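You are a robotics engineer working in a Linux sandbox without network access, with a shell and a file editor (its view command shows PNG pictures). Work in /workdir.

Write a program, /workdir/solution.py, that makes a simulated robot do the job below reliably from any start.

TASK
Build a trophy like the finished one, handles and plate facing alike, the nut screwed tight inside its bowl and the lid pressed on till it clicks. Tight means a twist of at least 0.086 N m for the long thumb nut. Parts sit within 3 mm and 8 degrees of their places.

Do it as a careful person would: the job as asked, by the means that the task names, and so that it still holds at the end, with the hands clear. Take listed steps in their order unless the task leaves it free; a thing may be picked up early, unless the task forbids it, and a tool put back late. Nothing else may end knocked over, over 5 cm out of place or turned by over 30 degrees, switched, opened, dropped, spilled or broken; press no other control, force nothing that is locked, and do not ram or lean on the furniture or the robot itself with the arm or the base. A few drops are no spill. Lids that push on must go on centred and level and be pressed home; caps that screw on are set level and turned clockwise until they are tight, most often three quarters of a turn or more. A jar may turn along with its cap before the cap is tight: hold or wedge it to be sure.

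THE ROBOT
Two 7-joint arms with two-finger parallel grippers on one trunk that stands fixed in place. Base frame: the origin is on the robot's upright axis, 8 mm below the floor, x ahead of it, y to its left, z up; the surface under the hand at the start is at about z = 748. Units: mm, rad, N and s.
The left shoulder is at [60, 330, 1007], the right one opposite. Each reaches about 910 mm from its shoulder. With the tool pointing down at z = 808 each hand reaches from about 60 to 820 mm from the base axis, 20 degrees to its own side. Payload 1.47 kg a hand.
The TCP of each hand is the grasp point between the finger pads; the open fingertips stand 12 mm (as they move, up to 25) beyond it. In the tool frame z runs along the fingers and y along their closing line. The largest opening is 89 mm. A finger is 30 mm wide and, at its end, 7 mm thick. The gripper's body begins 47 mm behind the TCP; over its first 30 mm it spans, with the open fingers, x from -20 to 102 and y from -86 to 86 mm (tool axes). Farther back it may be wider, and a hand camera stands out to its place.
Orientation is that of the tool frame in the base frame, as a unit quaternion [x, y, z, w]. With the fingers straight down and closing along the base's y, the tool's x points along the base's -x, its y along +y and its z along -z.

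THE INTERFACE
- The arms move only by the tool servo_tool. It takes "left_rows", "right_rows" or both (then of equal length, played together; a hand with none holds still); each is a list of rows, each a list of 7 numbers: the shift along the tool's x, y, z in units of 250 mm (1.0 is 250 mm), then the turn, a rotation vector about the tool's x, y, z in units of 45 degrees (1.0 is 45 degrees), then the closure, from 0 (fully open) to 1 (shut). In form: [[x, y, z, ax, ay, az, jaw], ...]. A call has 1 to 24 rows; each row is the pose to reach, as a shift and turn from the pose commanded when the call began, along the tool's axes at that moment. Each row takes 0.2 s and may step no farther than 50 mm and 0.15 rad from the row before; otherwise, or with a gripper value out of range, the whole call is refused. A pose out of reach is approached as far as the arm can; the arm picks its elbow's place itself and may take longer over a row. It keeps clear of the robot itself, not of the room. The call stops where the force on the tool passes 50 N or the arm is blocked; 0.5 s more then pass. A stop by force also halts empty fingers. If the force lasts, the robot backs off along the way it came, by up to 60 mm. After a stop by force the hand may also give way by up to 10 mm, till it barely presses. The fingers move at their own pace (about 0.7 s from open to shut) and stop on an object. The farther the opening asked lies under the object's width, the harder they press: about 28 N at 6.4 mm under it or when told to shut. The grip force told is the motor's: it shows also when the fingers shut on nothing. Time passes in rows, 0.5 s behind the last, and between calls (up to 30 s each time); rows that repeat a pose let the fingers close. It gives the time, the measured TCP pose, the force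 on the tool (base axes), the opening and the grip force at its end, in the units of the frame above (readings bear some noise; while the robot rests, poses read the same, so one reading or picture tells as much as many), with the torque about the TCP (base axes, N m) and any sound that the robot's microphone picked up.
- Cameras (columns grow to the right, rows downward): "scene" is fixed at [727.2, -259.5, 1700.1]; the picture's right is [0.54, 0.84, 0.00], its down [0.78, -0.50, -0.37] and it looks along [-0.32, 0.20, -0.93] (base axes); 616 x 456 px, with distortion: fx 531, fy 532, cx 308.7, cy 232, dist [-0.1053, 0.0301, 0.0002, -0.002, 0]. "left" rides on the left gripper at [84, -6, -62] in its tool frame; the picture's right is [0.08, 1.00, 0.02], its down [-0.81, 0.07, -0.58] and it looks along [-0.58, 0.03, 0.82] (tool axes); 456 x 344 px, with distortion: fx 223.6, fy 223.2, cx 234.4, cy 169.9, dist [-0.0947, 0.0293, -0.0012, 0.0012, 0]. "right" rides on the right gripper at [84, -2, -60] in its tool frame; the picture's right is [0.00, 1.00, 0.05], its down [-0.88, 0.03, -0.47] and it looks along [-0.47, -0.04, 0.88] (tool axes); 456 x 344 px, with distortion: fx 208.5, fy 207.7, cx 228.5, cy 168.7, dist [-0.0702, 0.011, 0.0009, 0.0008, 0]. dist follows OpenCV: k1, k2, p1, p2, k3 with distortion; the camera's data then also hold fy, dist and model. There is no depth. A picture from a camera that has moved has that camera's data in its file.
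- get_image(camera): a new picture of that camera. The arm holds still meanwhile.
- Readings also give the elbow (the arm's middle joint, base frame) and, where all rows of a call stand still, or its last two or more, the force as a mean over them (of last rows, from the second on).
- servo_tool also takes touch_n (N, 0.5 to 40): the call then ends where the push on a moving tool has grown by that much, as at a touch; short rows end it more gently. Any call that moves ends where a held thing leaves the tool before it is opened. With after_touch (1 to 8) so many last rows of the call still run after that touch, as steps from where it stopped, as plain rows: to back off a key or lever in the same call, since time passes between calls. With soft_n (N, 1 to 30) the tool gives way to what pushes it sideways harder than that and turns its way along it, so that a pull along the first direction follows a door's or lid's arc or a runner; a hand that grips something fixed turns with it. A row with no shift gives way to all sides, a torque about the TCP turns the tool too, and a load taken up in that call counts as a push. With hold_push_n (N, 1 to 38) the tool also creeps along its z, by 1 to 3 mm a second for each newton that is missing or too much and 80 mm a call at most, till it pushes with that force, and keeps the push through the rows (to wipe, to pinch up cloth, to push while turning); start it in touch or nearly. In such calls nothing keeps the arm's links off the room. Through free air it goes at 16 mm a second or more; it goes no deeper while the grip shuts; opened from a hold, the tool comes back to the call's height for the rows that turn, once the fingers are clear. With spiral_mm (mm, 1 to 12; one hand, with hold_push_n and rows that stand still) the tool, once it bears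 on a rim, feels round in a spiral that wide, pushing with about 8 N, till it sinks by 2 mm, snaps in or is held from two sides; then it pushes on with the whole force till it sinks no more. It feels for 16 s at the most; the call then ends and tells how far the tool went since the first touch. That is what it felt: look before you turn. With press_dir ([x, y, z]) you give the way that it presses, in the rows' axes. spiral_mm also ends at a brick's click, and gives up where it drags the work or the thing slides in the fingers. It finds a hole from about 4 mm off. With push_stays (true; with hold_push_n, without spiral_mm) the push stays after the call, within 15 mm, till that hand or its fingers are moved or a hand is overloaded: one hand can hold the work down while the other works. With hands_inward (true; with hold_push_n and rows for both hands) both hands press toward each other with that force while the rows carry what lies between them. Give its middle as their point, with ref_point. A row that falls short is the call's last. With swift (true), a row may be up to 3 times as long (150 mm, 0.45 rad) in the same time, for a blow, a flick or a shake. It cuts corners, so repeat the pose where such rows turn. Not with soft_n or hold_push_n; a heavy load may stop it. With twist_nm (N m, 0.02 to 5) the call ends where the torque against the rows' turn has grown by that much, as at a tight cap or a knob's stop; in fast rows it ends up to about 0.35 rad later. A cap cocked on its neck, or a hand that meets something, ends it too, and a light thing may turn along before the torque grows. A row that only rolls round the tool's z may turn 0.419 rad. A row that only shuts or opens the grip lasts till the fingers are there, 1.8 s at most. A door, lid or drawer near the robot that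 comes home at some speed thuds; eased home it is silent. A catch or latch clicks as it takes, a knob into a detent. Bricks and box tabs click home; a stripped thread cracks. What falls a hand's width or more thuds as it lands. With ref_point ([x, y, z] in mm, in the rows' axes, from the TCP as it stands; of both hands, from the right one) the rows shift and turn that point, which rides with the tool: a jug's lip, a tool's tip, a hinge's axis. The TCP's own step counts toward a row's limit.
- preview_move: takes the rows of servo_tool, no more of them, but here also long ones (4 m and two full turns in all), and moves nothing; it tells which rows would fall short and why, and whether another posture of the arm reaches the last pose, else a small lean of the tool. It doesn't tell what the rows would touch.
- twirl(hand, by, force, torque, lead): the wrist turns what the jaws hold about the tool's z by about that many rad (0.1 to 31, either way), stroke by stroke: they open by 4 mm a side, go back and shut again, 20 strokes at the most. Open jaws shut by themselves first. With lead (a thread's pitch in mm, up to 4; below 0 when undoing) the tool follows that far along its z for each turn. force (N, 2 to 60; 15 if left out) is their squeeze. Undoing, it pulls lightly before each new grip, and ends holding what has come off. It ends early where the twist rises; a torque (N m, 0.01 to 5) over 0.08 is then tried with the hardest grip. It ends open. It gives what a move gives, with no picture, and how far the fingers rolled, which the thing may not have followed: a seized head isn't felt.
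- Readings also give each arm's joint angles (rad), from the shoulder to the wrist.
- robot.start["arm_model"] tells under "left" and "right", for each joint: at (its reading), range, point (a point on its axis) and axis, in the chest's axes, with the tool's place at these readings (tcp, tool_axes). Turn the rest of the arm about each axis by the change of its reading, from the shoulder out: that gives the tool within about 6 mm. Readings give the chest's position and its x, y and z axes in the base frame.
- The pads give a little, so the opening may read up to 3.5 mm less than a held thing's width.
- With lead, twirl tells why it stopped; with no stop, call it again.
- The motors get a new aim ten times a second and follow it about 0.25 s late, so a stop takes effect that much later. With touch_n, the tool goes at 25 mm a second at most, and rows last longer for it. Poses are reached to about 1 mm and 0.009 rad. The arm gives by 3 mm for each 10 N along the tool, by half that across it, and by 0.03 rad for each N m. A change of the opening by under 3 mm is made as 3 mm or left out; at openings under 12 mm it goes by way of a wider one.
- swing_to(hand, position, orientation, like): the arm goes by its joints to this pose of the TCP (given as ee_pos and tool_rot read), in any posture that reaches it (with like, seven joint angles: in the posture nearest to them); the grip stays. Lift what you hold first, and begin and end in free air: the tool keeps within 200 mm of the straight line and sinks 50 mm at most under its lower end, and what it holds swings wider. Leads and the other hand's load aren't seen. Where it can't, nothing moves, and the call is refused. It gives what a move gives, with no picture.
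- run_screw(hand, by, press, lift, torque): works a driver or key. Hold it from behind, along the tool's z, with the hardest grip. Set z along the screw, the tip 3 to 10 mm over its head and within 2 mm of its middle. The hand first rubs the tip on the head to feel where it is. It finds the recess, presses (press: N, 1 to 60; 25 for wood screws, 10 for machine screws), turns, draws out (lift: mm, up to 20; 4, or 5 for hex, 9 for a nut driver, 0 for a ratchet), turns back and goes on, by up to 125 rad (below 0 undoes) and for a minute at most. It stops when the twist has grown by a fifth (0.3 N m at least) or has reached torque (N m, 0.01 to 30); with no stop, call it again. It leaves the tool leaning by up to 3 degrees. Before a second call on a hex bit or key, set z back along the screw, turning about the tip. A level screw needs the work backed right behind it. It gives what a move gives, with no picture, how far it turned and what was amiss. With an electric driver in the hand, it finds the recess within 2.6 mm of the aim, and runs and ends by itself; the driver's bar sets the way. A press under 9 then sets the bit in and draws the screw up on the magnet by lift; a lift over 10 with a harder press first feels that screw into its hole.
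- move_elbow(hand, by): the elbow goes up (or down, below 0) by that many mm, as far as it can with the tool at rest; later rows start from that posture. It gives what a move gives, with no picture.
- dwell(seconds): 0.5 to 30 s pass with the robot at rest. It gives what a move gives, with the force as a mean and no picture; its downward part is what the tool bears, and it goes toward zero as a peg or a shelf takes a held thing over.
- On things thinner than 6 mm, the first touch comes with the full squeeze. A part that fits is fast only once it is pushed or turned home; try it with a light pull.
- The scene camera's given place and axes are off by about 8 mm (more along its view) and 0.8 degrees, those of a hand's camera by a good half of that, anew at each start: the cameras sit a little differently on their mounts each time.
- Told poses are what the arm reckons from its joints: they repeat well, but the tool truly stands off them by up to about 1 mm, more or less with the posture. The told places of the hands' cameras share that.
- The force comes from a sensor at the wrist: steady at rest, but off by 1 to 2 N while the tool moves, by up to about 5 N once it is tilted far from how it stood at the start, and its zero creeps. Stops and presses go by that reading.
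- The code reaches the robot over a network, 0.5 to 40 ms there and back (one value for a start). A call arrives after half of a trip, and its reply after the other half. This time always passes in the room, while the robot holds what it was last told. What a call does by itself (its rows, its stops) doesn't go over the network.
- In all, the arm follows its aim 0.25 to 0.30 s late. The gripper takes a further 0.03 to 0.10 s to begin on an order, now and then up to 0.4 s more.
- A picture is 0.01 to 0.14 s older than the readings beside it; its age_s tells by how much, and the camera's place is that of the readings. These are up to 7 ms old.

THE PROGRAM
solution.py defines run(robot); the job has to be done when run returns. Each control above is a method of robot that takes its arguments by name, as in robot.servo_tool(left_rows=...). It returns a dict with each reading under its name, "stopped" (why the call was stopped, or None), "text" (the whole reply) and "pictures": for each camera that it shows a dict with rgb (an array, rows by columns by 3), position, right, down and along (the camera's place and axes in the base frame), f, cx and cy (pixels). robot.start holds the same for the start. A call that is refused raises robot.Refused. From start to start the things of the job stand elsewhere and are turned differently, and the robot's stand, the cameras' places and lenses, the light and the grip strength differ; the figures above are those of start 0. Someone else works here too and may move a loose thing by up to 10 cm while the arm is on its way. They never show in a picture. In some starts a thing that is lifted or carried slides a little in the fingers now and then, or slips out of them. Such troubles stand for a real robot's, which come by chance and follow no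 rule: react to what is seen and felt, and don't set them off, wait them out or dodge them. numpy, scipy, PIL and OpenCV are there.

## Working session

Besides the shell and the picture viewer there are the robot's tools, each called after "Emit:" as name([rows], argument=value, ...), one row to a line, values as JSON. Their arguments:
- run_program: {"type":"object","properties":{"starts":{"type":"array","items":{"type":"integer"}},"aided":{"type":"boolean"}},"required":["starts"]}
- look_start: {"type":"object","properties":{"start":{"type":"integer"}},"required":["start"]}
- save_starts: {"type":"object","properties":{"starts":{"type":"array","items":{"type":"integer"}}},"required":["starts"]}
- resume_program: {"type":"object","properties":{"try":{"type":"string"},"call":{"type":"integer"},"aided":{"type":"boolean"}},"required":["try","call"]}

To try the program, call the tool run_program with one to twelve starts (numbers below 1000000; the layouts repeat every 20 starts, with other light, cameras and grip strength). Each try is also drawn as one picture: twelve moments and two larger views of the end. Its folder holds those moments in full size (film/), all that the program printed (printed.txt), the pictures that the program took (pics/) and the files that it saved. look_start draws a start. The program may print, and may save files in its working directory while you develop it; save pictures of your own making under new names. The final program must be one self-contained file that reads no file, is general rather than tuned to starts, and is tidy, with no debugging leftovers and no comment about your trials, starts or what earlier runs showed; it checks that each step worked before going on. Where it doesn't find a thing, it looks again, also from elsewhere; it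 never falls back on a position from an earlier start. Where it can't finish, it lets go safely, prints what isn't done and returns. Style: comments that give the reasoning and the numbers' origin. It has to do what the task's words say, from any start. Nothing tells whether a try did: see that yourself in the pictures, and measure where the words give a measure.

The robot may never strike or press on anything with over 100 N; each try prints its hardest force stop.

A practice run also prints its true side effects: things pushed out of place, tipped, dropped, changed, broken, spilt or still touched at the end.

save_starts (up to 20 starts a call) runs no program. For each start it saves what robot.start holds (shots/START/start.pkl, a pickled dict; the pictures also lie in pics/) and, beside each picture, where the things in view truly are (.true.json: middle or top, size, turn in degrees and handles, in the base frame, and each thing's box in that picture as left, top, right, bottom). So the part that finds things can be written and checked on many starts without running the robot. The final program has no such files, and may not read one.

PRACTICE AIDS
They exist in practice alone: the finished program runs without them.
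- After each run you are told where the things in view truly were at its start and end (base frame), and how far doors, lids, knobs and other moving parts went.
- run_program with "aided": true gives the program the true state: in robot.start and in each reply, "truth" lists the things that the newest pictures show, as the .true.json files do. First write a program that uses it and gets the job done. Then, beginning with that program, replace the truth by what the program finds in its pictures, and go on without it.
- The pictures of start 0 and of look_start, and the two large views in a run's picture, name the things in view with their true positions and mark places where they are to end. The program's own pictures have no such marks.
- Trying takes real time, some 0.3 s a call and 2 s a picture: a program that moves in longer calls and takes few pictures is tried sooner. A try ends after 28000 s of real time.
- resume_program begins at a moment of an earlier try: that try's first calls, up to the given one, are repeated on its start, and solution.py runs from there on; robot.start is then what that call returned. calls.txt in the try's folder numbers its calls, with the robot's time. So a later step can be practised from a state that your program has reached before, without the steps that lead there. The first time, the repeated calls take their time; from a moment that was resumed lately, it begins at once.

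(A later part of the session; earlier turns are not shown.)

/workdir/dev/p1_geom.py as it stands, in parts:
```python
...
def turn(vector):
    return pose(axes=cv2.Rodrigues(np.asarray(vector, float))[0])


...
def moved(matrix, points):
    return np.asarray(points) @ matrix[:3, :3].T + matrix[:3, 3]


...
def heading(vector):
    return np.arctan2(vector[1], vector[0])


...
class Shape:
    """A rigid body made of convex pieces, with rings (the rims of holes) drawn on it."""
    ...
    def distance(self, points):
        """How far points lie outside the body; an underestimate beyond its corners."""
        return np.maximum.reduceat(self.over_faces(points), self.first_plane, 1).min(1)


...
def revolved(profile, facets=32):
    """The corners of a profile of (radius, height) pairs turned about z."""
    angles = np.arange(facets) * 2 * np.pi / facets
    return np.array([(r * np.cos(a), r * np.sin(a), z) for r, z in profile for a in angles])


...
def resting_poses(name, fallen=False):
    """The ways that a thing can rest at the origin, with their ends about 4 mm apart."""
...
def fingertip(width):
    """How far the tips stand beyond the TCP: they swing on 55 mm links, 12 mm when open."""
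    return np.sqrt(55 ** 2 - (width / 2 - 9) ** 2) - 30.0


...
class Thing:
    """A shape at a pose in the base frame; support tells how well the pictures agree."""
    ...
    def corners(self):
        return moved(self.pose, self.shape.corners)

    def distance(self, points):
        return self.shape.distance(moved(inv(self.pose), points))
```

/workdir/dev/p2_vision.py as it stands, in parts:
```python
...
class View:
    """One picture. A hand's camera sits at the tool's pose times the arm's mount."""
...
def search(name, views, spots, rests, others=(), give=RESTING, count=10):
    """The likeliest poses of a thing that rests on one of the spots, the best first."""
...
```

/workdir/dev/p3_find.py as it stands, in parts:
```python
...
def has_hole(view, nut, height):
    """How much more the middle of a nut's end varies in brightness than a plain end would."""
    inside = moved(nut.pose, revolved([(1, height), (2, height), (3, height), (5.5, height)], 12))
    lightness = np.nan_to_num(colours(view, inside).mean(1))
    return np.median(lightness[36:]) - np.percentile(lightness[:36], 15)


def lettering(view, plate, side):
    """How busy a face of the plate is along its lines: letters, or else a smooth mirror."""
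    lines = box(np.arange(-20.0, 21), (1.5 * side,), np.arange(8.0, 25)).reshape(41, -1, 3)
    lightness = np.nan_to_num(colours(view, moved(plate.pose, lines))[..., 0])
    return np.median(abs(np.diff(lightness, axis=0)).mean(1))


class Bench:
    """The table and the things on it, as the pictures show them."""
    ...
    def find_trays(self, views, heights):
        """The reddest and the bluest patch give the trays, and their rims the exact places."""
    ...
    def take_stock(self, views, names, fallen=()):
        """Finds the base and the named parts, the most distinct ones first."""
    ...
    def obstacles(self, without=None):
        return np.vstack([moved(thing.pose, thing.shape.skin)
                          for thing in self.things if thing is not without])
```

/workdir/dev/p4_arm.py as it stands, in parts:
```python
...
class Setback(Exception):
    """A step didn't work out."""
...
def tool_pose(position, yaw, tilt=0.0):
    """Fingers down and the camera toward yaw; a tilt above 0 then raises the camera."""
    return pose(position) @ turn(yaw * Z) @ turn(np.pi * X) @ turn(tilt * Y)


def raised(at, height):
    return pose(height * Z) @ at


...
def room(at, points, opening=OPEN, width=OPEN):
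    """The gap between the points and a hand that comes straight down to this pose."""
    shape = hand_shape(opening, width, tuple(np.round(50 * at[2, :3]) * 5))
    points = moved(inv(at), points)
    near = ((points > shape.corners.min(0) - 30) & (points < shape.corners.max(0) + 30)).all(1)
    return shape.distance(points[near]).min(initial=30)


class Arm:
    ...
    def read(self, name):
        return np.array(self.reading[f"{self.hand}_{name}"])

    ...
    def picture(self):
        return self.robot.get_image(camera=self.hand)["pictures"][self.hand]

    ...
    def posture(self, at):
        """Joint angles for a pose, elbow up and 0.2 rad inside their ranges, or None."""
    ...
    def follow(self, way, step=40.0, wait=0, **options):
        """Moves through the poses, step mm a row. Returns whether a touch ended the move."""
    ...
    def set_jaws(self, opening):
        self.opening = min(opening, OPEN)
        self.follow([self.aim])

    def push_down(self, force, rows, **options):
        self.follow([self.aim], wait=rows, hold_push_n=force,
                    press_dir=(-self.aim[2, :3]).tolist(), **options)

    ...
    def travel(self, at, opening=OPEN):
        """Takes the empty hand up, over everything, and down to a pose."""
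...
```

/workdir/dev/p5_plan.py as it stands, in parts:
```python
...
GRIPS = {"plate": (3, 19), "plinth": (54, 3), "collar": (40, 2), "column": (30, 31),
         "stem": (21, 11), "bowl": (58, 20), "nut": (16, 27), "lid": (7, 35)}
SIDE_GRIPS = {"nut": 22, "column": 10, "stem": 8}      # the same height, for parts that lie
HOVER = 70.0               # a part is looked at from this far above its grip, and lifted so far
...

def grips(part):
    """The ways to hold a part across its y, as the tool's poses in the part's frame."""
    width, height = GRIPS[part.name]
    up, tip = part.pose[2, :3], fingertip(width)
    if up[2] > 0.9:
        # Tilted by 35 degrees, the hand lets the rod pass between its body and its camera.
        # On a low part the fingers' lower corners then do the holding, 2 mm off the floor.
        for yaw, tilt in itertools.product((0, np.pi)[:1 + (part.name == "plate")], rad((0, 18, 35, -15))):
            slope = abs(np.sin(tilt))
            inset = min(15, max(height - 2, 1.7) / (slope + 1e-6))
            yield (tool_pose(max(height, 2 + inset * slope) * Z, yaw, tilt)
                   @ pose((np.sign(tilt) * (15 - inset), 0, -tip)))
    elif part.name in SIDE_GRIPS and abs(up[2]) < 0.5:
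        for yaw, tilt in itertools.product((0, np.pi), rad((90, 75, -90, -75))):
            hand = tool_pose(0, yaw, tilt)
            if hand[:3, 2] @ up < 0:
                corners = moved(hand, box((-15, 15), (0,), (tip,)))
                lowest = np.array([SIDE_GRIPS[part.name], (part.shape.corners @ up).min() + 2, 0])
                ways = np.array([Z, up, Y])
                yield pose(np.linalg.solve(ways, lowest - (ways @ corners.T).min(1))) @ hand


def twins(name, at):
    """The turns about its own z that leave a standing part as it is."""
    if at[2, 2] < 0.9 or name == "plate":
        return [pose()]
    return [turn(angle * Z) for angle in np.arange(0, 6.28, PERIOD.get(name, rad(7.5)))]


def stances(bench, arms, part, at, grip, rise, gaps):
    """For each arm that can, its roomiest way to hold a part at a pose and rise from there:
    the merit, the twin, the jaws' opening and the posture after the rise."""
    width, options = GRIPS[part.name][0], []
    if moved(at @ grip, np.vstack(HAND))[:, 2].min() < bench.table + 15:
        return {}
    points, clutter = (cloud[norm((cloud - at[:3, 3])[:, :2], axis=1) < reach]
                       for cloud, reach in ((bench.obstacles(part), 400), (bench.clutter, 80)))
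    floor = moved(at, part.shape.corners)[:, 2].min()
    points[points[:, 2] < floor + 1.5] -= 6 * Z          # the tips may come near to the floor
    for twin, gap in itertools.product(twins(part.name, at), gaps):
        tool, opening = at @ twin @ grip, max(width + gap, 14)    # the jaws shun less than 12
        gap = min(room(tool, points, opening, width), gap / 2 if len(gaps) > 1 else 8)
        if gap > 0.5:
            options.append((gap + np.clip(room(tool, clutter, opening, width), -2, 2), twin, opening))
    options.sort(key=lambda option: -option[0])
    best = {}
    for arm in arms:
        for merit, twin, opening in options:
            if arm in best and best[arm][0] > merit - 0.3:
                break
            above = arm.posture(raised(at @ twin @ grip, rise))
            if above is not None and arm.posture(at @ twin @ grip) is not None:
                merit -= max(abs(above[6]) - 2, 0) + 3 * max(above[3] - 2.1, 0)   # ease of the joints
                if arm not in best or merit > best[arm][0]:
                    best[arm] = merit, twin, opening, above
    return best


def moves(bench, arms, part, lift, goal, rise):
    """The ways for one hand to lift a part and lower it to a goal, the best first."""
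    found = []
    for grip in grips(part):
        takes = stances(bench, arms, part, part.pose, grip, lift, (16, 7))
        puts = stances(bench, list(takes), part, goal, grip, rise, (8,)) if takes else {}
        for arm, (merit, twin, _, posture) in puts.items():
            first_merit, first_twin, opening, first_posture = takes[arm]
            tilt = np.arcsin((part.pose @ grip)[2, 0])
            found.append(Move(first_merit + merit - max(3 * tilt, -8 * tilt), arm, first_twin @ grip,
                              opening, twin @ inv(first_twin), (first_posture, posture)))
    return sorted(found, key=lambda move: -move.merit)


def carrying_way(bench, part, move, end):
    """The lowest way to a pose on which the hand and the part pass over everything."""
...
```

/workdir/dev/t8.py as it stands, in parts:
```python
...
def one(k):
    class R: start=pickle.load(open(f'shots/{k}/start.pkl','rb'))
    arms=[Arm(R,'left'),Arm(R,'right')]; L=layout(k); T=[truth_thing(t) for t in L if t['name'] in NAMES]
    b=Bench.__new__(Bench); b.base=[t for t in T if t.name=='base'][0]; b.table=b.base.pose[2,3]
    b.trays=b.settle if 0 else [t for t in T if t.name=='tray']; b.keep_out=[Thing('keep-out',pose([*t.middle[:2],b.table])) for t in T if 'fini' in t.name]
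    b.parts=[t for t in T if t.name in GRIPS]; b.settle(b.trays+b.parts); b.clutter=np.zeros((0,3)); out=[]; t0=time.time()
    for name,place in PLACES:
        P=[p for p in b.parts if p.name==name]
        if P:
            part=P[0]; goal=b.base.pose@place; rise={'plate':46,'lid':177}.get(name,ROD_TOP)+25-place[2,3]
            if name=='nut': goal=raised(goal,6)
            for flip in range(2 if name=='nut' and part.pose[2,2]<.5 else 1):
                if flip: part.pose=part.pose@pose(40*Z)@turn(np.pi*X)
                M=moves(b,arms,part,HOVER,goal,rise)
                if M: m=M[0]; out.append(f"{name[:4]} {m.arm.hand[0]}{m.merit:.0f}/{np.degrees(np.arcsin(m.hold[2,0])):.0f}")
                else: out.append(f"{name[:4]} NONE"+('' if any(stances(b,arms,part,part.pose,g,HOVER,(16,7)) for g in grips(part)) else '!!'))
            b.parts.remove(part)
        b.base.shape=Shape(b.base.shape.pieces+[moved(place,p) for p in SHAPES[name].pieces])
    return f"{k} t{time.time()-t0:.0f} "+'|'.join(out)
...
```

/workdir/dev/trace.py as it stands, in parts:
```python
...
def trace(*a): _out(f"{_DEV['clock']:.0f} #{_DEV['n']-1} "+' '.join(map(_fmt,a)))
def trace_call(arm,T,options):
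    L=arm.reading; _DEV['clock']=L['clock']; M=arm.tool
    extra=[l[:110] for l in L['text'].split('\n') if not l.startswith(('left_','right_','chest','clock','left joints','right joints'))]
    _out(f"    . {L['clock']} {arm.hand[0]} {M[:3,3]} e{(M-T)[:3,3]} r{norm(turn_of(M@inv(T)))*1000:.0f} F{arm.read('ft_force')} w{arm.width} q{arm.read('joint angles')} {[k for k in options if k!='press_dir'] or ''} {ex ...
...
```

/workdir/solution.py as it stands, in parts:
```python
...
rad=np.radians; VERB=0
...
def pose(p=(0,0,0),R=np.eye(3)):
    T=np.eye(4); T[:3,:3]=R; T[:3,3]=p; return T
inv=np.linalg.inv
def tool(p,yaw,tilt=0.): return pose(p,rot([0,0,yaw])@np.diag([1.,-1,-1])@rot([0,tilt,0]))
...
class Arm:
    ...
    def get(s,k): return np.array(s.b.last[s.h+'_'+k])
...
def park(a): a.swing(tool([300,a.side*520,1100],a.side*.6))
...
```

View /workdir/view/s.png

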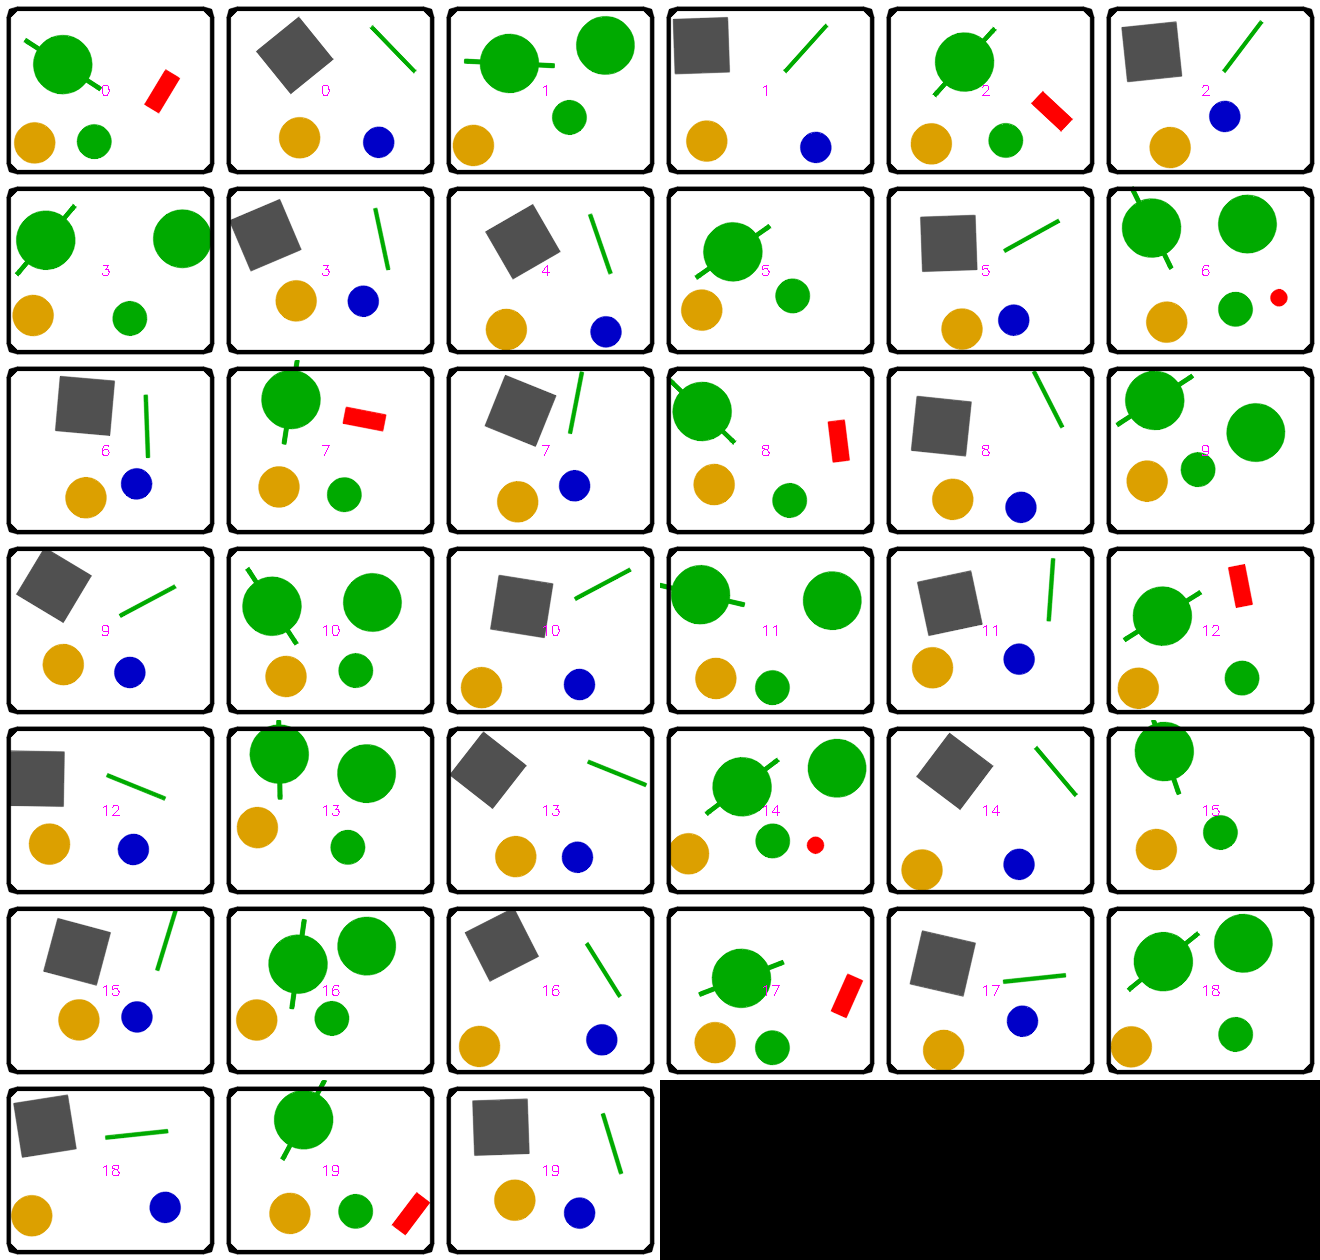

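```bash
cd /workdir && python3 - <<'EOF'
p='/workdir/dev/p5_plan.py'; s=open(p).read()
s=s.replace('''SIDE_GRIPS = {"nut": 22, "column": 10, "stem": 8}      # the same height, for parts that lie''','''SIDE_GRIPS = {"nut": (22, 5, -12), "column": (8,), "stem": (8,)}   # the same, for parts that lie''')
s=s.replace('''        for yaw, tilt in itertools.product((0, np.pi), rad((90, 75, -90, -75))):
''','''        for height, yaw, tilt in itertools.product(SIDE_GRIPS[part.name], (0, np.pi),
                                                   rad((90, 75, -90, -75))):
''').replace("np.array([SIDE_GRIPS[part.name], (part","np.array([height, (part")
s=s.replace("        if gap > 0.5:\n","        if gap > 1.5:\n")
open(p,'w').write(s)
EOF
cat > dev/p6_task.py <<'EOF'
# ----------------------------------------------------------------------- the job

# Where the left hand takes its pictures (x, y, yaw and tilt in degrees); the right mirrors it.
SURVEY = [(440, 470, 0, 30), (440, 250, 0, 30), (440, 30, 0, 30),
          (560, 120, -90, 10), (520, 200, -165, 10), (560, 330, 90, 10)]
NUT_TRAVEL = 6.0           # from resting on the thread to tight: six turns of 1 mm


def entry_height(name):
    """The height above the table at which a part's foot meets what guides it."""
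    return {"plate": BASE_TOP + POST_HEIGHT, "lid": 162.0}.get(name, ROD_TOP)


class Builder:
    def __init__(self, robot):
        self.arms = [Arm(robot, "left"), Arm(robot, "right")]
        self.todo = list(PLACES)
        self.bench = None

    # ---- looking

    def use(self, arm):
        for other in self.arms:
            if other is not arm:
                other.park()

    def survey(self):
        fingers, views = [], []
        for arm in self.arms:
            self.use(arm)
            pictures = []
            for x, y, yaw, tilt in SURVEY:
                arm.travel(tool_pose((x, arm.side * y, CRUISE), arm.side * rad(yaw), rad(tilt)))
                pictures.append(arm.picture())
            views += [View(picture, arm, OPEN) for picture in pictures]
            # In the mean of all pictures only the fingers stay sharp.
            mean = np.uint8(np.mean([picture["rgb"] for picture in pictures], 0))
            fingers.append(View(dict(pictures[0], rgb=mean), arm, OPEN))
        if self.bench is None:
            self.bench = Bench(fingers, views)
        else:
            self.bench.find_trays(views, np.zeros(1))
            self.bench.take_stock(views, [name for name, _ in self.todo], self.todo[0][:1])
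        trace("SURVEY", self.bench.table, *self.bench.trays, self.bench.base)

    def look_at(self, point, bearing, distance=170):
        """A picture of a point from about 60 degrees above it, and from about this side."""
        points = self.bench.obstacles()
        arms = sorted(self.arms, key=lambda arm: norm(arm.aim[:3, 3] - point))
        for slack, farther, arm, (yaw, tilt) in itertools.product(
                rad((0, 20, -20, 40, -40)), (0, 40, 90), arms, rad([(0, 0), (180, 60)])):
            at = tool_pose(0, bearing + slack + yaw, tilt)
            at[:3, 3] = point - moved(at @ arm.mount, (distance + farther) * Z)
            if at[2, 3] > self.bench.table + 70 and room(at, points) > 15 and arm.posture(at) is not None:
                self.use(arm)
                arm.travel(at)
                return arm.view()
        raise Setback("no camera can get near")

    def confirm(self, part, views):
        """Corrects a part's pose by closer pictures, or forgets it if it isn't there."""
        others = [thing for thing in self.bench.things if thing is not part]
        fit(part, views, RESTING, (8, 6, 4, 3, 2), others)
        trace("confirm", part)
        if part.support < 0.3:
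            self.bench.parts.remove(part)
            raise Setback(f"the {part.name} isn't where it was")

    def inspect(self, part):
        """Looks at both sides of the plate or of a lying nut to tell which is which."""
        axis = {"plate": Y, "nut": Z}[part.name]
        views = [self.look_at(part.middle, heading(part.pose[:3, :3] @ (side * axis))) for side in (-1, 1)]
        self.confirm(part, views)
        if part.name == "plate":
            marks = [lettering(view, part, side) for view, side in zip(views, (-1, 1))]
        else:
            marks = [has_hole(view, part, height) for view, height in zip(views, (0, 40))]
        if marks[1] > marks[0]:
            middle = pose(part.shape.middle)
            part.pose = part.pose @ middle @ turn(np.pi * np.roll(axis, 1)) @ inv(middle)
        trace("inspect", np.array(marks) * 100, part)

    # ---- handling

    def pick(self, part, move, lift):
        arm, width = move.arm, GRIPS[part.name][0]
        self.use(arm)
        arm.travel(raised(part.pose @ move.hold, lift), max(move.opening, 50))
        self.confirm(part, [arm.view()])
        arm.opening = move.opening
        arm.follow([raised(part.pose @ move.hold, 45)])
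        if arm.follow([part.pose @ move.hold], 4, touch_n=5):
            raise Setback(f"the hand met something on its way to the {part.name}")
        arm.set_jaws(0)
        trace("gripped", arm.width)
        if abs(arm.width - width) > min(4, width / 2):
            raise Setback(f"the jaws didn't close on the {part.name}")
        arm.follow([raised(arm.aim, 15)], 5)
        arm.follow([raised(arm.aim, lift - 15)], 20)

    def check_hold(self, part, move, view):
        """How the part really sits in the fingers: it can slide and swing between the pads."""
        part.pose = view.tool @ inv(move.hold)
        trace("expected", part)
        fit(part, [view], (3, 0.3, 1, 1e-4, 0.05, 1e-4), (6, 4, 3, 2, 2), axes=view.tool[:3, :3])
        trace("in hand", part)
        return inv(part.pose) @ view.tool

    def mount(self, part, move, place):
        """Carries the held part over its place, threads it on and lowers it."""
        arm, base = move.arm, self.bench.base
        entry = entry_height(part.name) - place[2, 3]
        arm.follow(carrying_way(self.bench, part, move,
                                raised(base.pose @ place @ move.twin @ move.hold, entry + 35)), 30)
        view = arm.view()
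        self.check_hold(part, move, view)
        hold = move.hold
        trace("base before", base)
        fit(base, [view], RESTING, (4, 3, 2, 2), [part])
        trace("base", base)
        seat = base.pose @ place @ move.twin @ hold
        arm.follow([raised(seat, entry + 5)], 10)
        if arm.follow([raised(seat, max(entry - 5, 2))], 1.5, touch_n=3):
            trace("CAUGHT", arm.tool[2, 3] - seat[2, 3] - entry)
            arm.push_down(5, 3, spiral_mm=4)
            trace("spiral", (arm.tool - seat)[:3, 3] - entry * Z)
            if arm.tool[2, 3] > seat[2, 3] + entry - 3:
                raise Setback(f"the {part.name} didn't go on")
        arm.follow([raised(arm.aim, seat[2, 3] - 4 - arm.aim[2, 3])], 3, touch_n=4)
        trace("seated", (arm.tool - seat)[:3, 3])
        if part.name == "lid":
            self.press_lid(arm)
        arm.set_jaws(max(GRIPS[part.name][0] + 8, 14))
        arm.follow([raised(arm.aim, entry + 35)], 20)
        self.bench.parts.remove(part)
        arm.set_jaws(OPEN)
        view = arm.view()
        part.pose = base.pose @ place
        fit(base, [view], RESTING, (4, 3, 2, 2), [part])
        part.pose = base.pose @ place
        fit(part, [view], RESTING, (4, 3, 2, 2), [base])
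        trace("placed", part, base)

    def press_lid(self, arm):
        for force in (12, 20, 28, 38):
            arm.push_down(force, 8)
            if "snap" in arm.reading["text"]:
                return trace("SNAP", force)
        raise Setback("the lid didn't click")

    def tighten(self, place):
        nut = Thing("nut", self.bench.base.pose @ place)
        grip = next(grips(nut))
        options = stances(self.bench, self.arms, nut, nut.pose, grip, 30, (16,))
        if not options:
            raise Setback("no hand reaches the nut from above")
        arm = max(options, key=lambda arm: options[arm][0])
        at = nut.pose @ options[arm][1] @ grip
        self.use(arm)
        arm.travel(raised(at, 30), 50)
        view = arm.view()
        fit(self.bench.base, [view], RESTING, (4, 3, 2, 2), [nut])
        at = self.bench.base.pose @ place @ options[arm][1] @ grip
        trace("nut", fit(nut, [view], RESTING, (4, 3, 2, 2), [self.bench.base]), self.bench.base)
        arm.set_jaws(34)
        arm.follow([at], 4, touch_n=5)
        arm.set_jaws(0)
        arm.push_down(4, 5)
        for _ in range(4):
            arm.reading = arm.robot.twirl(hand=arm.hand, by=30, force=20, torque=0.12, lead=1.0)
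            arm.aim, arm.opening = arm.tool, arm.width
            trace_call(arm, at, {})
            if arm.reading["stopped"]:
                break
        trace("twirled", arm.reading["stopped"], (arm.tool - at)[:3, 3])
        arm.follow([raised(arm.aim, 35)], 10)
        arm.set_jaws(OPEN)
        view = arm.view()
        bowl = fit(Thing("bowl", self.bench.base.pose @ PLACES[-3][1]), [view], RESTING, (6, 4, 3, 2, 2), [nut])
        trace("tight", bowl, nut, self.bench.base)

    def slide_clear(self, part):
        """Drags a flat part out of a corner with the shut fingertips on its top."""
        bench = self.bench
        points = np.vstack([bench.obstacles(part), bench.clutter - 10 * Z])
        points = points[norm(points - part.middle, axis=1) < 120]
        ways = [np.linspace(0, shift, 6) for shift in revolved([(15, 0), (25, 0)], 16)]
        gaps = np.array([[part.distance(points - shift).min() for shift in way] for way in ways])
        shift = ways[(gaps[:, -1] + 3 * gaps.min(1)).argmax()][-1]
        on_top = tool_pose(2 * part.shape.middle, 0) @ pose(-fingertip(0) * Z)
        points = bench.obstacles(part)
        for twin, arm in itertools.product(twins("collar", part.pose)[::3], self.arms):
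            at = part.pose @ twin @ on_top
            if all(room(end, points, 0, 0) > 2 and arm.posture(end) is not None
                   for end in (at, pose(shift) @ at, raised(at, HOVER))):
                break
        else:
            raise Setback(f"no hand can get at the {part.name}")
        self.use(arm)
        arm.travel(raised(at, HOVER))
        self.confirm(part, [arm.view()])
        at = part.pose @ twin @ on_top
        arm.set_jaws(0)
        arm.follow([raised(at, 25)])
        arm.follow([raised(at, -4)], 2, touch_n=3)
        arm.follow([pose(shift) @ arm.aim], 2, hold_push_n=5)
        arm.follow([raised(arm.aim, HOVER)], 20)
        arm.set_jaws(OPEN)
        view, steps = arm.view(), np.arange(-30.0, 31, 1.5)
        others = [thing for thing in bench.things if thing is not part]
        found = search(part.name, [view], part.pose[:3, 3] + shift / 2 + box(steps, steps, (0,)),
                       resting_poses(part.name), others)
        trace("SLID", shift, found[0].middle - part.middle, found[0], *[fit(tray, [view]) for tray in bench.trays])
        part.pose = found[0].pose

    def relay(self, part, goal, rise):
        """Puts a part down on a bare spot from where one hand can finish with it."""
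        bench = self.bench
        reach = np.max([norm((bench.bare[:, :3] - arm.points[0])[:, :2], axis=1) for arm in self.arms], 0)
        merit = np.minimum(bench.bare[:, 3] - part.shape.radius, 20) - np.maximum(reach - 600, 0) / 5
        for _ in range(4):
            spot = bench.bare[merit.argmax(), :3]
            trace("RELAY", bench.bare[merit.argmax()], merit.max())
            merit[norm(bench.bare[:, :3] - spot, axis=1) < 60] = -np.inf
            foot = part.middle * (X + Y) + part.corners[:, 2].min() * Z
            plans = []
            for yaw in rad(np.arange(0, 360, 30) if len(twins(part.name, part.pose)) < 9 else [0]):
                rest = pose(spot) @ turn(yaw * Z) @ pose(-foot) @ part.pose
                first = moves(bench, self.arms, part, part.pose, HOVER, rest, HOVER)
                second = first and moves(bench, self.arms, part, rest, HOVER, goal, rise)
                if second:
                    plans.append((first[0].merit + second[0].merit, first[0], rest))
            if plans:
                _, move, rest = max(plans, key=lambda plan: plan[0])
                self.pick(part, move, HOVER)
                return self.set_down(part, move, rest @ move.twin)
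        raise Setback(f"no grip gets the {part.name} to its place")

    def set_down(self, part, move, rest):
        arm = move.arm
        arm.follow(carrying_way(self.bench, part, move, raised(rest @ move.hold, HOVER)), 30)
        arm.follow([raised(rest @ move.hold, 25)], 20)
        arm.follow([raised(rest @ move.hold, -3)], 2, touch_n=3)
        arm.set_jaws(move.opening)
        arm.follow([raised(arm.aim, HOVER)], 20)
        part.pose = rest

    def add(self, name, place):
        bench = self.bench
        if name == "nut":
            place = raised(place, NUT_TRAVEL)
        rise = entry_height(name) - place[2, 3] + 35
        if not any(part.name == name for part in bench.parts):
            self.survey()
        parts = [part for part in bench.parts if part.name == name]
        if not parts:
            raise Setback(f"the {name} wasn't found")
        if name == "plate" or (name == "nut" and parts[0].pose[2, 2] < 0.9):
            self.inspect(parts[0])
        for _ in range(3):
            goal = bench.base.pose @ place
            plans = [(move, part) for part in parts
                     for move in moves(bench, self.arms, part, part.pose, HOVER, goal, rise)[:1]]
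            if plans:
                break
            part = parts[0]
            if name in ("collar", "plinth") and part.pose[2, 3] > bench.table + 2 and _ == 0:
                self.slide_clear(part)
            else:
                self.relay(part, goal, rise)
        move, part = max(plans, key=lambda plan: plan[0].merit)
        trace("MOVE", part, move.arm.hand, move.merit, np.degrees(np.arcsin(move.hold[2, 0])), move.opening)
        self.pick(part, move, HOVER)
        self.mount(part, move, place)
        if name == "nut":
            self.tighten(place)
            place = raised(place, -NUT_TRAVEL)
        bench.base.shape = Shape(bench.base.shape.pieces + [moved(place, piece) for piece in part.shape.pieces],
                                 spacing=3.5)


def run(robot):
    builder = Builder(robot)
    builder.survey()
    failures = 0
    while builder.todo and failures < 4:
        try:
            builder.add(*builder.todo[0])
            builder.todo.pop(0)
        except Setback as setback:
            print("SETBACK", setback)
            trace("SETBACK", setback)
            failures += 1
            for arm in builder.arms:
                if arm.aim[2, 3] < CRUISE:
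                    arm.view()
                    if "isn't where" not in str(setback):
                        return
    print("left", len(builder.todo))
EOF
python3 - <<'EOF'
p='/workdir/dev/p5_plan.py'; s=open(p).read()
s=s.replace("def grips(part):","def grips(part, at):").replace("up, tip = part.pose[2, :3]","up, tip = at[2, :3]")
s=s.replace("def moves(bench, arms, part, lift, goal, rise):","def moves(bench, arms, part, start, lift, goal, rise):").replace("for grip in grips(part):","for grip in grips(part, start):").replace("part, part.pose, grip, lift","part, start, grip, lift").replace("(part.pose @ grip)[2, 0]","(start @ grip)[2, 0]")
open(p,'w').write(s)
p='/workdir/dev/p6_task.py'; s=open(p).read()
s=s.replace("next(grips(nut))","next(grips(nut, nut.pose))")
open(p,'w').write(s)
p='/workdir/dev/t8.py'; s=open(p).read()
s=s.replace("part,HOVER,goal","part,part.pose,HOVER,goal").replace("grips(part)","grips(part,part.pose)")
open(p,'w').write(s)
EOF
cat > dev/build.sh <<'EOF'
#!/bin/sh
cd /workdir; cat dev/p[0-9]_*.py dev/trace.py > solution.py; python3 -c "import ast;ast.parse(open('solution.py').read())"
EOF
chmod +x dev/build.sh; dev/build.sh
```

```text
(no output)
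```

Emit:
run_program(starts=[0,14,22,27], aided=true)

```text
start 0: the program ran to its end; ended at 110 s after 59 calls; force stops 0; side effects: none; picture: runs/015_start0/film.png
truly, at the start (base frame, mm): marble trophy base middle [603.0, -88.0, 822.0], turned -99.0 degrees; trophy plate middle [500.0, -176.0, 768.0], turned -170.0 degrees; trophy plinth middle [450.0, -261.0, 759.0], turned -85.0 degrees; trophy collar middle [521.0, -303.0, 756.0], turned -66.0 degrees; trophy column middle [569.0, -240.0, 773.0], turned -73.0 degrees; trophy collar middle [583.0, 75.0, 756.0], turned -75.0 degrees; trophy stem middle [591.0, 134.0, 764.0], turned -155.0 degrees; trophy bowl middle [510.0, 115.0, 770.0], turned -132.0 degrees; long thumb nut middle [552.0, 209.0, 760.0], turned -40.0 degrees; star lid middle [466.0, -424.0, 778.0], turned 21.0 degrees; red trophy parts tray middle [499.0, -251.0, 757.0], turned 56.0 degrees; blue trophy parts tray middle [543.0, 158.0, 755.0], turned 81.0 degrees; paint brush middle [637.0, -316.0, 753.0], turned 74.0 degrees; paint brush middle [684.0, -310.0, 753.0], turned 77.0 degrees
truly, at the end (base frame, mm): marble trophy base middle [603.0, -88.0, 822.0], turned -99.0 degrees; trophy plate middle [500.0, -174.0, 768.0], turned -168.0 degrees; trophy plinth middle [450.0, -261.0, 759.0], turned -85.0 degrees; trophy collar middle [521.0, -303.0, 756.0], turned -66.0 degrees; trophy column middle [569.0, -240.0, 773.0], turned -73.0 degrees; trophy collar middle [583.0, 75.0, 756.0], turned -75.0 degrees; trophy stem middle [591.0, 134.0, 764.0], turned -155.0 degrees; trophy bowl middle [510.0, 115.0, 770.0], turned -132.0 degrees; long thumb nut middle [552.0, 209.0, 760.0], turned -40.0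 degrees; star lid middle [466.0, -424.0, 778.0], turned 21.0 degrees; red trophy parts tray middle [499.0, -251.0, 757.0], turned 56.0 degrees; paint brush middle [637.0, -316.0, 753.0], turned 74.0 degrees; paint brush middle [684.0, -310.0, 753.0], turned 77.0 degrees; wooden door plaque middle [763.0, -309.0, 754.0], turned 80.0 degrees; award card middle [802.0, -72.0, 750.0], turned -98.0 degrees; award card middle [802.0, -72.0, 749.0], turned -100.0 degrees
SETBACK stopped in row 3 (left hand): the held thing left the tool; the commanded pose is now the measured one
clock 110 real 185 pics 16

start 14: the program ran to its end; ended at 643 s after 267 calls; force stops 0; side effects: none; picture: runs/015_start14/film.png
truly, at the start (base frame, mm): marble trophy base middle [501.0, 15.0, 817.0], turned -128.0 degrees; trophy plate middle [442.0, -238.0, 763.0], turned 13.0 degrees; trophy plinth middle [488.0, -148.0, 754.0], turned -154.0 degrees; trophy collar middle [415.0, -74.0, 751.0], turned 51.0 degrees; trophy column middle [376.0, -163.0, 768.0], turned 25.0 degrees; trophy collar middle [406.0, 315.0, 751.0], turned -26.0 degrees; trophy stem middle [429.0, 233.0, 759.0], turned -30.0 degrees; trophy bowl middle [479.0, 270.0, 765.0], turned 134.0 degrees; long thumb nut middle [430.0, 190.0, 767.0], turned -11.0 degrees; star lid middle [509.0, 178.0, 777.0], turned -100.0 degrees; red trophy parts tray middle [437.0, -162.0, 752.0], turned -117.0 degrees; blue trophy parts tray middle [459.0, 239.0, 750.0], turned -83.0 degrees; paint brush middle [587.0, -186.0, 748.0], turned 83.0 degrees; paint brush middle [626.0, -170.0, 748.0], turned 88.0 degrees; blunt pencil middle [516.0, -416.0, 747.0], turned 124.0 degrees; wooden door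 plaque middle [738.0, -139.0, 749.0], turned 83.0 degrees
truly, at the end (base frame, mm): marble trophy base middle [501.0, 16.0, 817.0], turned -128.0 degrees; trophy plate middle [468.0, 42.0, 789.0], turned -128.0 degrees; trophy plinth middle [512.0, 8.0, 780.0], turned 142.0 degrees; trophy collar middle [512.0, 7.0, 841.0], turned 58.0 degrees; trophy column middle [512.0, 7.0, 816.0], turned -111.0 degrees; trophy collar middle [512.0, 7.0, 791.0], turned 29.0 degrees; trophy stem middle [512.0, 7.0, 857.0], turned -165.0 degrees; trophy bowl middle [513.0, 7.0, 887.0], turned -129.0 degrees; long thumb nut middle [512.0, 7.0, 900.0], turned -119.0 degrees; star lid middle [513.0, 7.0, 929.0], turned -128.0 degrees; red trophy parts tray middle [437.0, -162.0, 752.0], turned -117.0 degrees; paint brush middle [587.0, -186.0, 748.0], turned 83.0 degrees; paint brush middle [626.0, -170.0, 748.0], turned 88.0 degrees; award card middle [721.0, 61.0, 745.0], turned -93.0 degrees; award card middle [721.0, 61.0, 744.0], turned -95.0 degrees; award card middle [721.0, 61.0, 743.0], turned -97.0 degrees
truly, parts that move: glue gun stand switch turns from -12 (shut) to 12 (open) degrees: -12 at the start, -12 to -12 on the way, -12 at the end; shavings drawer slides from 0 (shut) to 60 (open) mm: 0 at the start, 0 to 0 on the way, 0 at the end; sharpener crank turns from 0 (shut) to 360 (open) degrees: -0 at the start, -0 to -0 on the way, -0 at the end
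SETBACK the arm fell short of its aim
clock 643 real 1038 pics 45

start 22: the program ran to its end; ended at 176 s after 95 calls; force stops 0; side effects: none; picture: runs/015_start22/film.png
truly, at the start (base frame, mm): marble trophy base middle [471.0, 63.0, 811.0], turned -14.0 degrees; trophy plate middle [550.0, -146.0, 757.0], turned 159.0 degrees; trophy plinth middle [520.0, -60.0, 748.0], turned 112.0 degrees; trophy collar middle [433.0, -104.0, 745.0], turned 148.0 degrees; trophy column middle [478.0, -148.0, 762.0], turned -103.0 degrees; trophy collar middle [328.0, 307.0, 745.0], turned -75.0 degrees; trophy stem middle [343.0, 235.0, 753.0], turned -14.0 degrees; trophy bowl middle [414.0, 288.0, 759.0], turned 147.0 degrees; long thumb nut middle [379.0, 194.0, 749.0], turned 56.0 degrees; star lid middle [539.0, -295.0, 767.0], turned 101.0 degrees; red trophy parts tray middle [499.0, -127.0, 746.0], turned -74.0 degrees; paint brush middle [632.0, -88.0, 742.0], turned 119.0 degrees; blue trophy parts tray middle [390.0, 258.0, 744.0], turned -81.0 degrees; paint brush middle [698.0, -136.0, 742.0], turned 110.0 degrees; finished trophy middle [443.0, 509.0, 846.0], turned -93.0 degrees
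truly, at the end (base frame, mm): marble trophy base middle [471.0, 63.0, 811.0], turned -14.0 degrees; trophy plate middle [461.0, 23.0, 783.0], turned -14.0 degrees; trophy plinth middle [475.0, 77.0, 774.0], turned -13.0 degrees; trophy collar middle [483.0, -66.0, 745.0], turned 144.0 degrees; trophy column middle [478.0, -148.0, 762.0], turned -103.0 degrees; trophy collar middle [328.0, 307.0, 745.0], turned -75.0 degrees; trophy stem middle [343.0, 235.0, 753.0], turned -14.0 degrees; trophy bowl middle [414.0, 288.0, 759.0], turned 147.0 degrees; long thumb nut middle [379.0, 194.0, 749.0], turned 56.0 degrees; star lid middle [539.0, -295.0, 767.0], turned 101.0 degrees; red trophy parts tray middle [499.0, -127.0, 746.0], turned -74.0 degrees; paint brush middle [632.0, -88.0, 742.0], turned 119.0 degrees; paint brush middle [698.0, -136.0, 742.0], turned 110.0 degrees; blue trophy parts tray middle [390.0, 258.0, 744.0], turned -81.0 degrees; award card middle [712.0, 151.0, 739.0], turned -75.0 degrees; award card middle [712.0, 151.0, 738.0], turned -77.0 degrees
truly, parts that move: glue gun stand switch turns from -12 (shut) to 12 (open) degrees: -12 at the start, -12 to -12 on the way, -12 at the end
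SETBACK the jaws didn't close on the collar
clock 176 real 247 pics 22

start 27: the program ran to its end; ended at 336 s after 184 calls; force stops 0; side effects: trophy cup is still touched; picture: runs/015_start27/film.png
truly, at the start (base frame, mm): marble trophy base middle [568.0, 40.0, 823.0], turned -172.0 degrees; trophy plate middle [543.0, -117.0, 768.0], turned 172.0 degrees; trophy plinth middle [554.0, -172.0, 759.0], turned 71.0 degrees; trophy collar middle [645.0, -170.0, 756.0], turned 164.0 degrees; trophy column middle [626.0, -114.0, 773.0], turned 177.0 degrees; trophy collar middle [608.0, 207.0, 756.0], turned 176.0 degrees; trophy stem middle [627.0, 270.0, 764.0], turned -150.0 degrees; trophy bowl middle [525.0, 233.0, 770.0], turned 161.0 degrees; long thumb nut middle [556.0, 303.0, 760.0], turned 69.0 degrees; star lid middle [610.0, -301.0, 779.0], turned 24.0 degrees; red trophy parts tray middle [592.0, -140.0, 757.0], turned 93.0 degrees; blue trophy parts tray middle [581.0, 264.0, 755.0], turned 80.0 degrees; finished trophy middle [648.0, 514.0, 857.0], turned -102.0 degrees; paint brush middle [726.0, -155.0, 754.0], turned 86.0 degrees; paint brush middle [751.0, -123.0, 754.0], turned 86.0 degrees
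truly, at the end (base frame, mm): marble trophy base middle [569.0, 40.0, 823.0], turned -172.0 degrees; trophy plate middle [563.0, 82.0, 794.0], turned -172.0 degrees; trophy plinth middle [571.0, 26.0, 785.0], turned 8.0 degrees; trophy collar middle [571.0, 27.0, 846.0], turned 69.0 degrees; trophy collar middle [571.0, 26.0, 796.0], turned -85.0 degrees; trophy stem middle [571.0, 26.0, 862.0], turned 46.0 degrees; trophy bowl middle [574.0, 214.0, 771.0], turned 159.0 degrees; long thumb nut middle [557.0, 302.0, 761.0], turned -19.0 degrees; star lid middle [610.0, -301.0, 779.0], turned 24.0 degrees; blue trophy parts tray middle [581.0, 264.0, 755.0], turned 80.0 degrees; greeting card middle [830.0, 397.0, 749.0], turned -47.0 degrees; award card middle [847.0, 98.0, 750.0], turned -90.0 degrees; award card middle [847.0, 98.0, 750.0], turned -92.0 degrees; award card middle [847.0, 98.0, 749.0], turned -94.0 degrees; red trophy parts tray middle [592.0, -140.0, 757.0], turned 93.0 degrees; paint brush middle [751.0, -123.0, 754.0], turned 86.0 degrees
truly, parts that move: sharpener crank turns from 0 (shut) to 360 (open) degrees: -0 at the start, -0 to -0 on the way, -0 at the end
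SETBACK the jaws didn't close on the bowl
clock 336 real 431 pics 34
```

```bash
cd /workdir && cat > dev/tr.sh <<'EOF'
#!/bin/sh
# tr.sh RUN : compact trace
grep -v '^    \.' /workdir/runs/$1/trace.txt | grep -vE ' (stock|base before|expected) ' | sed -E 's/ \[ *-?[0-9.]+ +-?[0-9.]+ +[0-9]{3}\.[0-9 ]\] y-?[0-9]+//g; s/ +/ /g; s/\[ /[/g; s/ t0//g' | cut -c1-${2:-170}
EOF
chmod +x dev/tr.sh; dev/tr.sh 015_start14; tail -8 runs/015_start14/trace.txt | cut -c1-200
```

```text
55 #11 SURVEY 742.32 <tray 0.62> <tray 0.67> <base 0.61 E[-0.2 1. -0.3] dy-0>
102 #13 confirm <plate 0.74 E[-0.1 0.1 -0.7] dy-0>
102 #13 inspect [6.7 0.9] <plate 0.74 E[-0.1 0.1 -0.7] dy-0>
102 #13 MOVE <plate 0.74 E[-0.1 0.1 -0.7] dy-0> left 17.22 0.00 19
112 #14 confirm <plate 0.60 E[0.2 -0.4 -0.7] dy-0>
117 #14 gripped 2.40
135 #15 in hand <plate 0.72 t2 E[-1.2 -0.8 -0.9] dy-0>
135 #15 base <base 0.68 E[-0.8 0.6 -0.3] dy-0>
138 #15 CAUGHT -3.20
146 #15 spiral [-1.2 -0.5 -15.5]
148 #15 seated [-0.6 0. 0.5]
151 #16 placed <plate 0.49 E[0.5 4. -2.7] t2 dy-0> <base 0.69 E[-1.3 -0.5 -1.3] t1 dy0>
151 #16 MOVE <plinth 0.78 E[-0.2 1.1 -0.7] dy-0> left 10.53 35.00 70
158 #17 confirm <plinth 0.69 E[-1.1 0.9 -0.7] dy0>
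163 #17 gripped 54.00
171 #18 in hand <plinth 0.83 t4 E[1.1 0.4 -4.4] dy0>
171 #18 base <base 0.69 E[0.8 -0.1 -0.3] dy-0>
176 #18 seated [-0.1 -0. 100.6]
180 #19 placed <plinth 0.74 E[1.2 0.7 -0.7] dy-1> <base 0.76 E[0.6 0.1 -0.3] dy-0>
180 #19 MOVE <collar 0.82 E[0.6 0.9 -0.7]> right 7.47 35.00 47
190 #20 confirm <collar 0.70 E[0.1 0.4 -0.7]>
195 #20 gripped 40.80
204 #21 in hand <collar 0.77 E[-0.5 0.7 4.5]>
204 #21 base <base 0.74 E[0.7 0.4 -0.3] dy0>
215 #21 seated [0.2 -0.2 -0.2]
219 #22 placed <collar 0.51 E[-0.3 -1.3 -0.7]> <base 0.73 E[0.6 0.5 -0.3] dy0>
219 #22 MOVE <column 0.73 E[0.3 0.6 -0.7]> left 19.06 18.00 46
231 #23 confirm <column 0.73 E[-0.1 0.2 -0.7]>
237 #23 gripped 32.00
248 #24 in hand <column 0.80 t1 E[-1.1 -2.1 2.6] t1>
248 #24 base <base 0.69 E[0.6 0.1 -0.3] dy0>
259 #24 seated [-0.3 -0.2 0.3]
263 #25 placed <column 0.52 E[-1. -1.1 -0.7]> <base 0.66 E[0.6 -0.2 -0.3] dy0>
270 #26 confirm <collar 0.47 E[0.8 -0.3 -0.7]>
280 #27 SLID [10.6 -10.6 0. ] [0.1 -0.5 0. ] <collar 0.53 E[1. 0.3 -0.7]> <tray 0.55 E[-0.3 1.5 -2.4] dy0> <tray 0.43 E[-1.4 2. -0.4] dy0>
280 #27 MOVE <collar 0.47 E[1. 0.3 -0.7]> left 5.79 35.00 47
286 #28 confirm <collar 0.48 E[0.3 0.2 -0.7]>
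292 #28 gripped 42.00
300 #29 in hand <collar 0.80 t6 E[0.3 -0.7 3.6]>
300 #29 base <base 0.59 E[0.4 0.4 -0.3] dy-0>
308 #29 seated [-0.1 -0.5 0.4]
311 #30 placed <collar 0.55 E[-0.9 -1.1 -0.7]> <base 0.66 E[0.2 0.3 -0.3] dy-0>
311 #30 MOVE <stem 0.55 E[1. -0.4 -0.7]> right 15.51 0.00 37
322 #31 confirm <stem 0.76 E[0.5 -0.7 -0.7]>
327 #31 gripped 21.60
338 #32 in hand <stem 0.55 t1 E[0.4 -0.2 0.3]>
338 #32 base <base 0.57 E[0.5 0.5 -0.3] dy0>
345 #32 seated [0.2 0.3 -0.2]
349 #33 placed <stem 0.57 E[-0.1 -0.2 -0.7]> <base 0.57 E[0.5 0.3 -0.3] dy0>
349 #33 MOVE <bowl 0.56 E[1.1 0.3 -0.7] dy-0> left 15.01 18.00 74
361 #34 confirm <bowl 0.59 E[0.1 -0.6 -0.7] dy0>
367 #34 gripped 57.60
382 #35 in hand <bowl 0.69 t1 E[-0.7 -1.5 0.3] dy0>
382 #35 base <base 0.64 E[0.8 -0. -0.3] dy0>
388 #35 seated [0.1 -0.3 0.2]
392 #36 placed <bowl 0.57 E[0.3 0.4 -0.7] dy0> <base 0.62 E[0.6 -0. -0.3] dy0>
392 #36 MOVE <nut 0.64 E[-0.2 0. -0.7]> right 19.78 0.00 32
402 #37 confirm <nut 0.67 E[-0.2 0.1 -0.7]>
407 #37 gripped 15.60
415 #38 in hand <nut 0.75 t1 E[-0.2 -1.3 0.9]>
415 #38 base <base 0.62 E[1.3 0.2 -0.3] dy0>
418 #38 CAUGHT -1.40
436 #38 spiral [0.2 -1.1 -5.7]
437 #38 seated [0.8 -0.4 -0.4]
440 #39 placed <nut 0.78 E[0.4 0.4 -0.7]> <base 0.54 E[0.6 0.1 -0.3] dy-0>
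449 #40 nut <nut 0.65 E[-0.5 -0.9 -0.7]> <base 0.63 E[0.5 -0.4 -0.3] dy-0>
604 #40 twirled the twist at the wrist rose to the torque asked for [-0.7 -0.6 -5.9]
607 #41 tight <bowl 0.60 E[0.8 -0.4 -0.7] dy-0> <nut 0.65 E[-0.5 -0.9 5.3]> <base 0.63 E[0.5 -0.4 -0.3] dy1>
607 #41 MOVE <lid 0.60 E[-0.3 0.5 -0.2] dy3> right 20.00 0.00 23
618 #42 confirm <lid 0.60 E[-0.5 -0.5 -0.2] dy-2>
622 #42 gripped 8.00
631 #43 in hand <lid 0.70 t2 E[0.5 0.9 0.4] dy-0>
631 #43 base <base 0.58 E[0.5 -0.1 -0.3] dy1>
635 #43 seated [0.2 -0.3 1. ]
640 #43 SNAP 20
643 #43 SETBACK the arm fell short of its aim
    . 635.3 r [512.7   6.9 959.5] e[ 0.2 -0.3  5. ] r4 F[-0.7 -0.2  0.9] w8.0 q[ 0.7  0.3 -0.1  1.7  0.   1.2 -0.3] ['touch_n'] ['stopped in row 3 (right hand): the force on the tool changed by as muc
635 #43 seated [ 0.2 -0.3  1. ]
    . 637.7 r [513.    7.1 959.2] e[ 0.5 -0.1 -0.3] r4 F[-4.3 -2.9 12. ] w8.0 q[ 0.7  0.3 -0.1  1.6  0.   1.2 -0.3] ['hold_push_n'] 
    . 640.0 r [513.4   7.6 958.1] e[ 0.4  0.5 -1.1] r3 F[-7.3 -4.7 20.1] w8.0 q[ 0.7  0.3 -0.1  1.7  0.   1.2 -0.3] ['hold_push_n'] ['heard: snap']
640 #43 SNAP 20
    . 641.8 r [513.    6.8 958.1] e[-0.4 -0.8  0. ] r3 F[-0.3  0.1 -0.2] w14.8 q[ 0.7  0.3 -0.1  1.7  0.   1.2 -0.3]  
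    . 643.0 r [512.4   7.4 985. ] e[ -1.   -0.2 -13.6] r3 F[-0.2  0.1  0.1] w14.8 q[ 0.7  0.3 -0.1  1.6  0.   1.2 -0.3]  
643 #43 SETBACK the arm fell short of its aim
```

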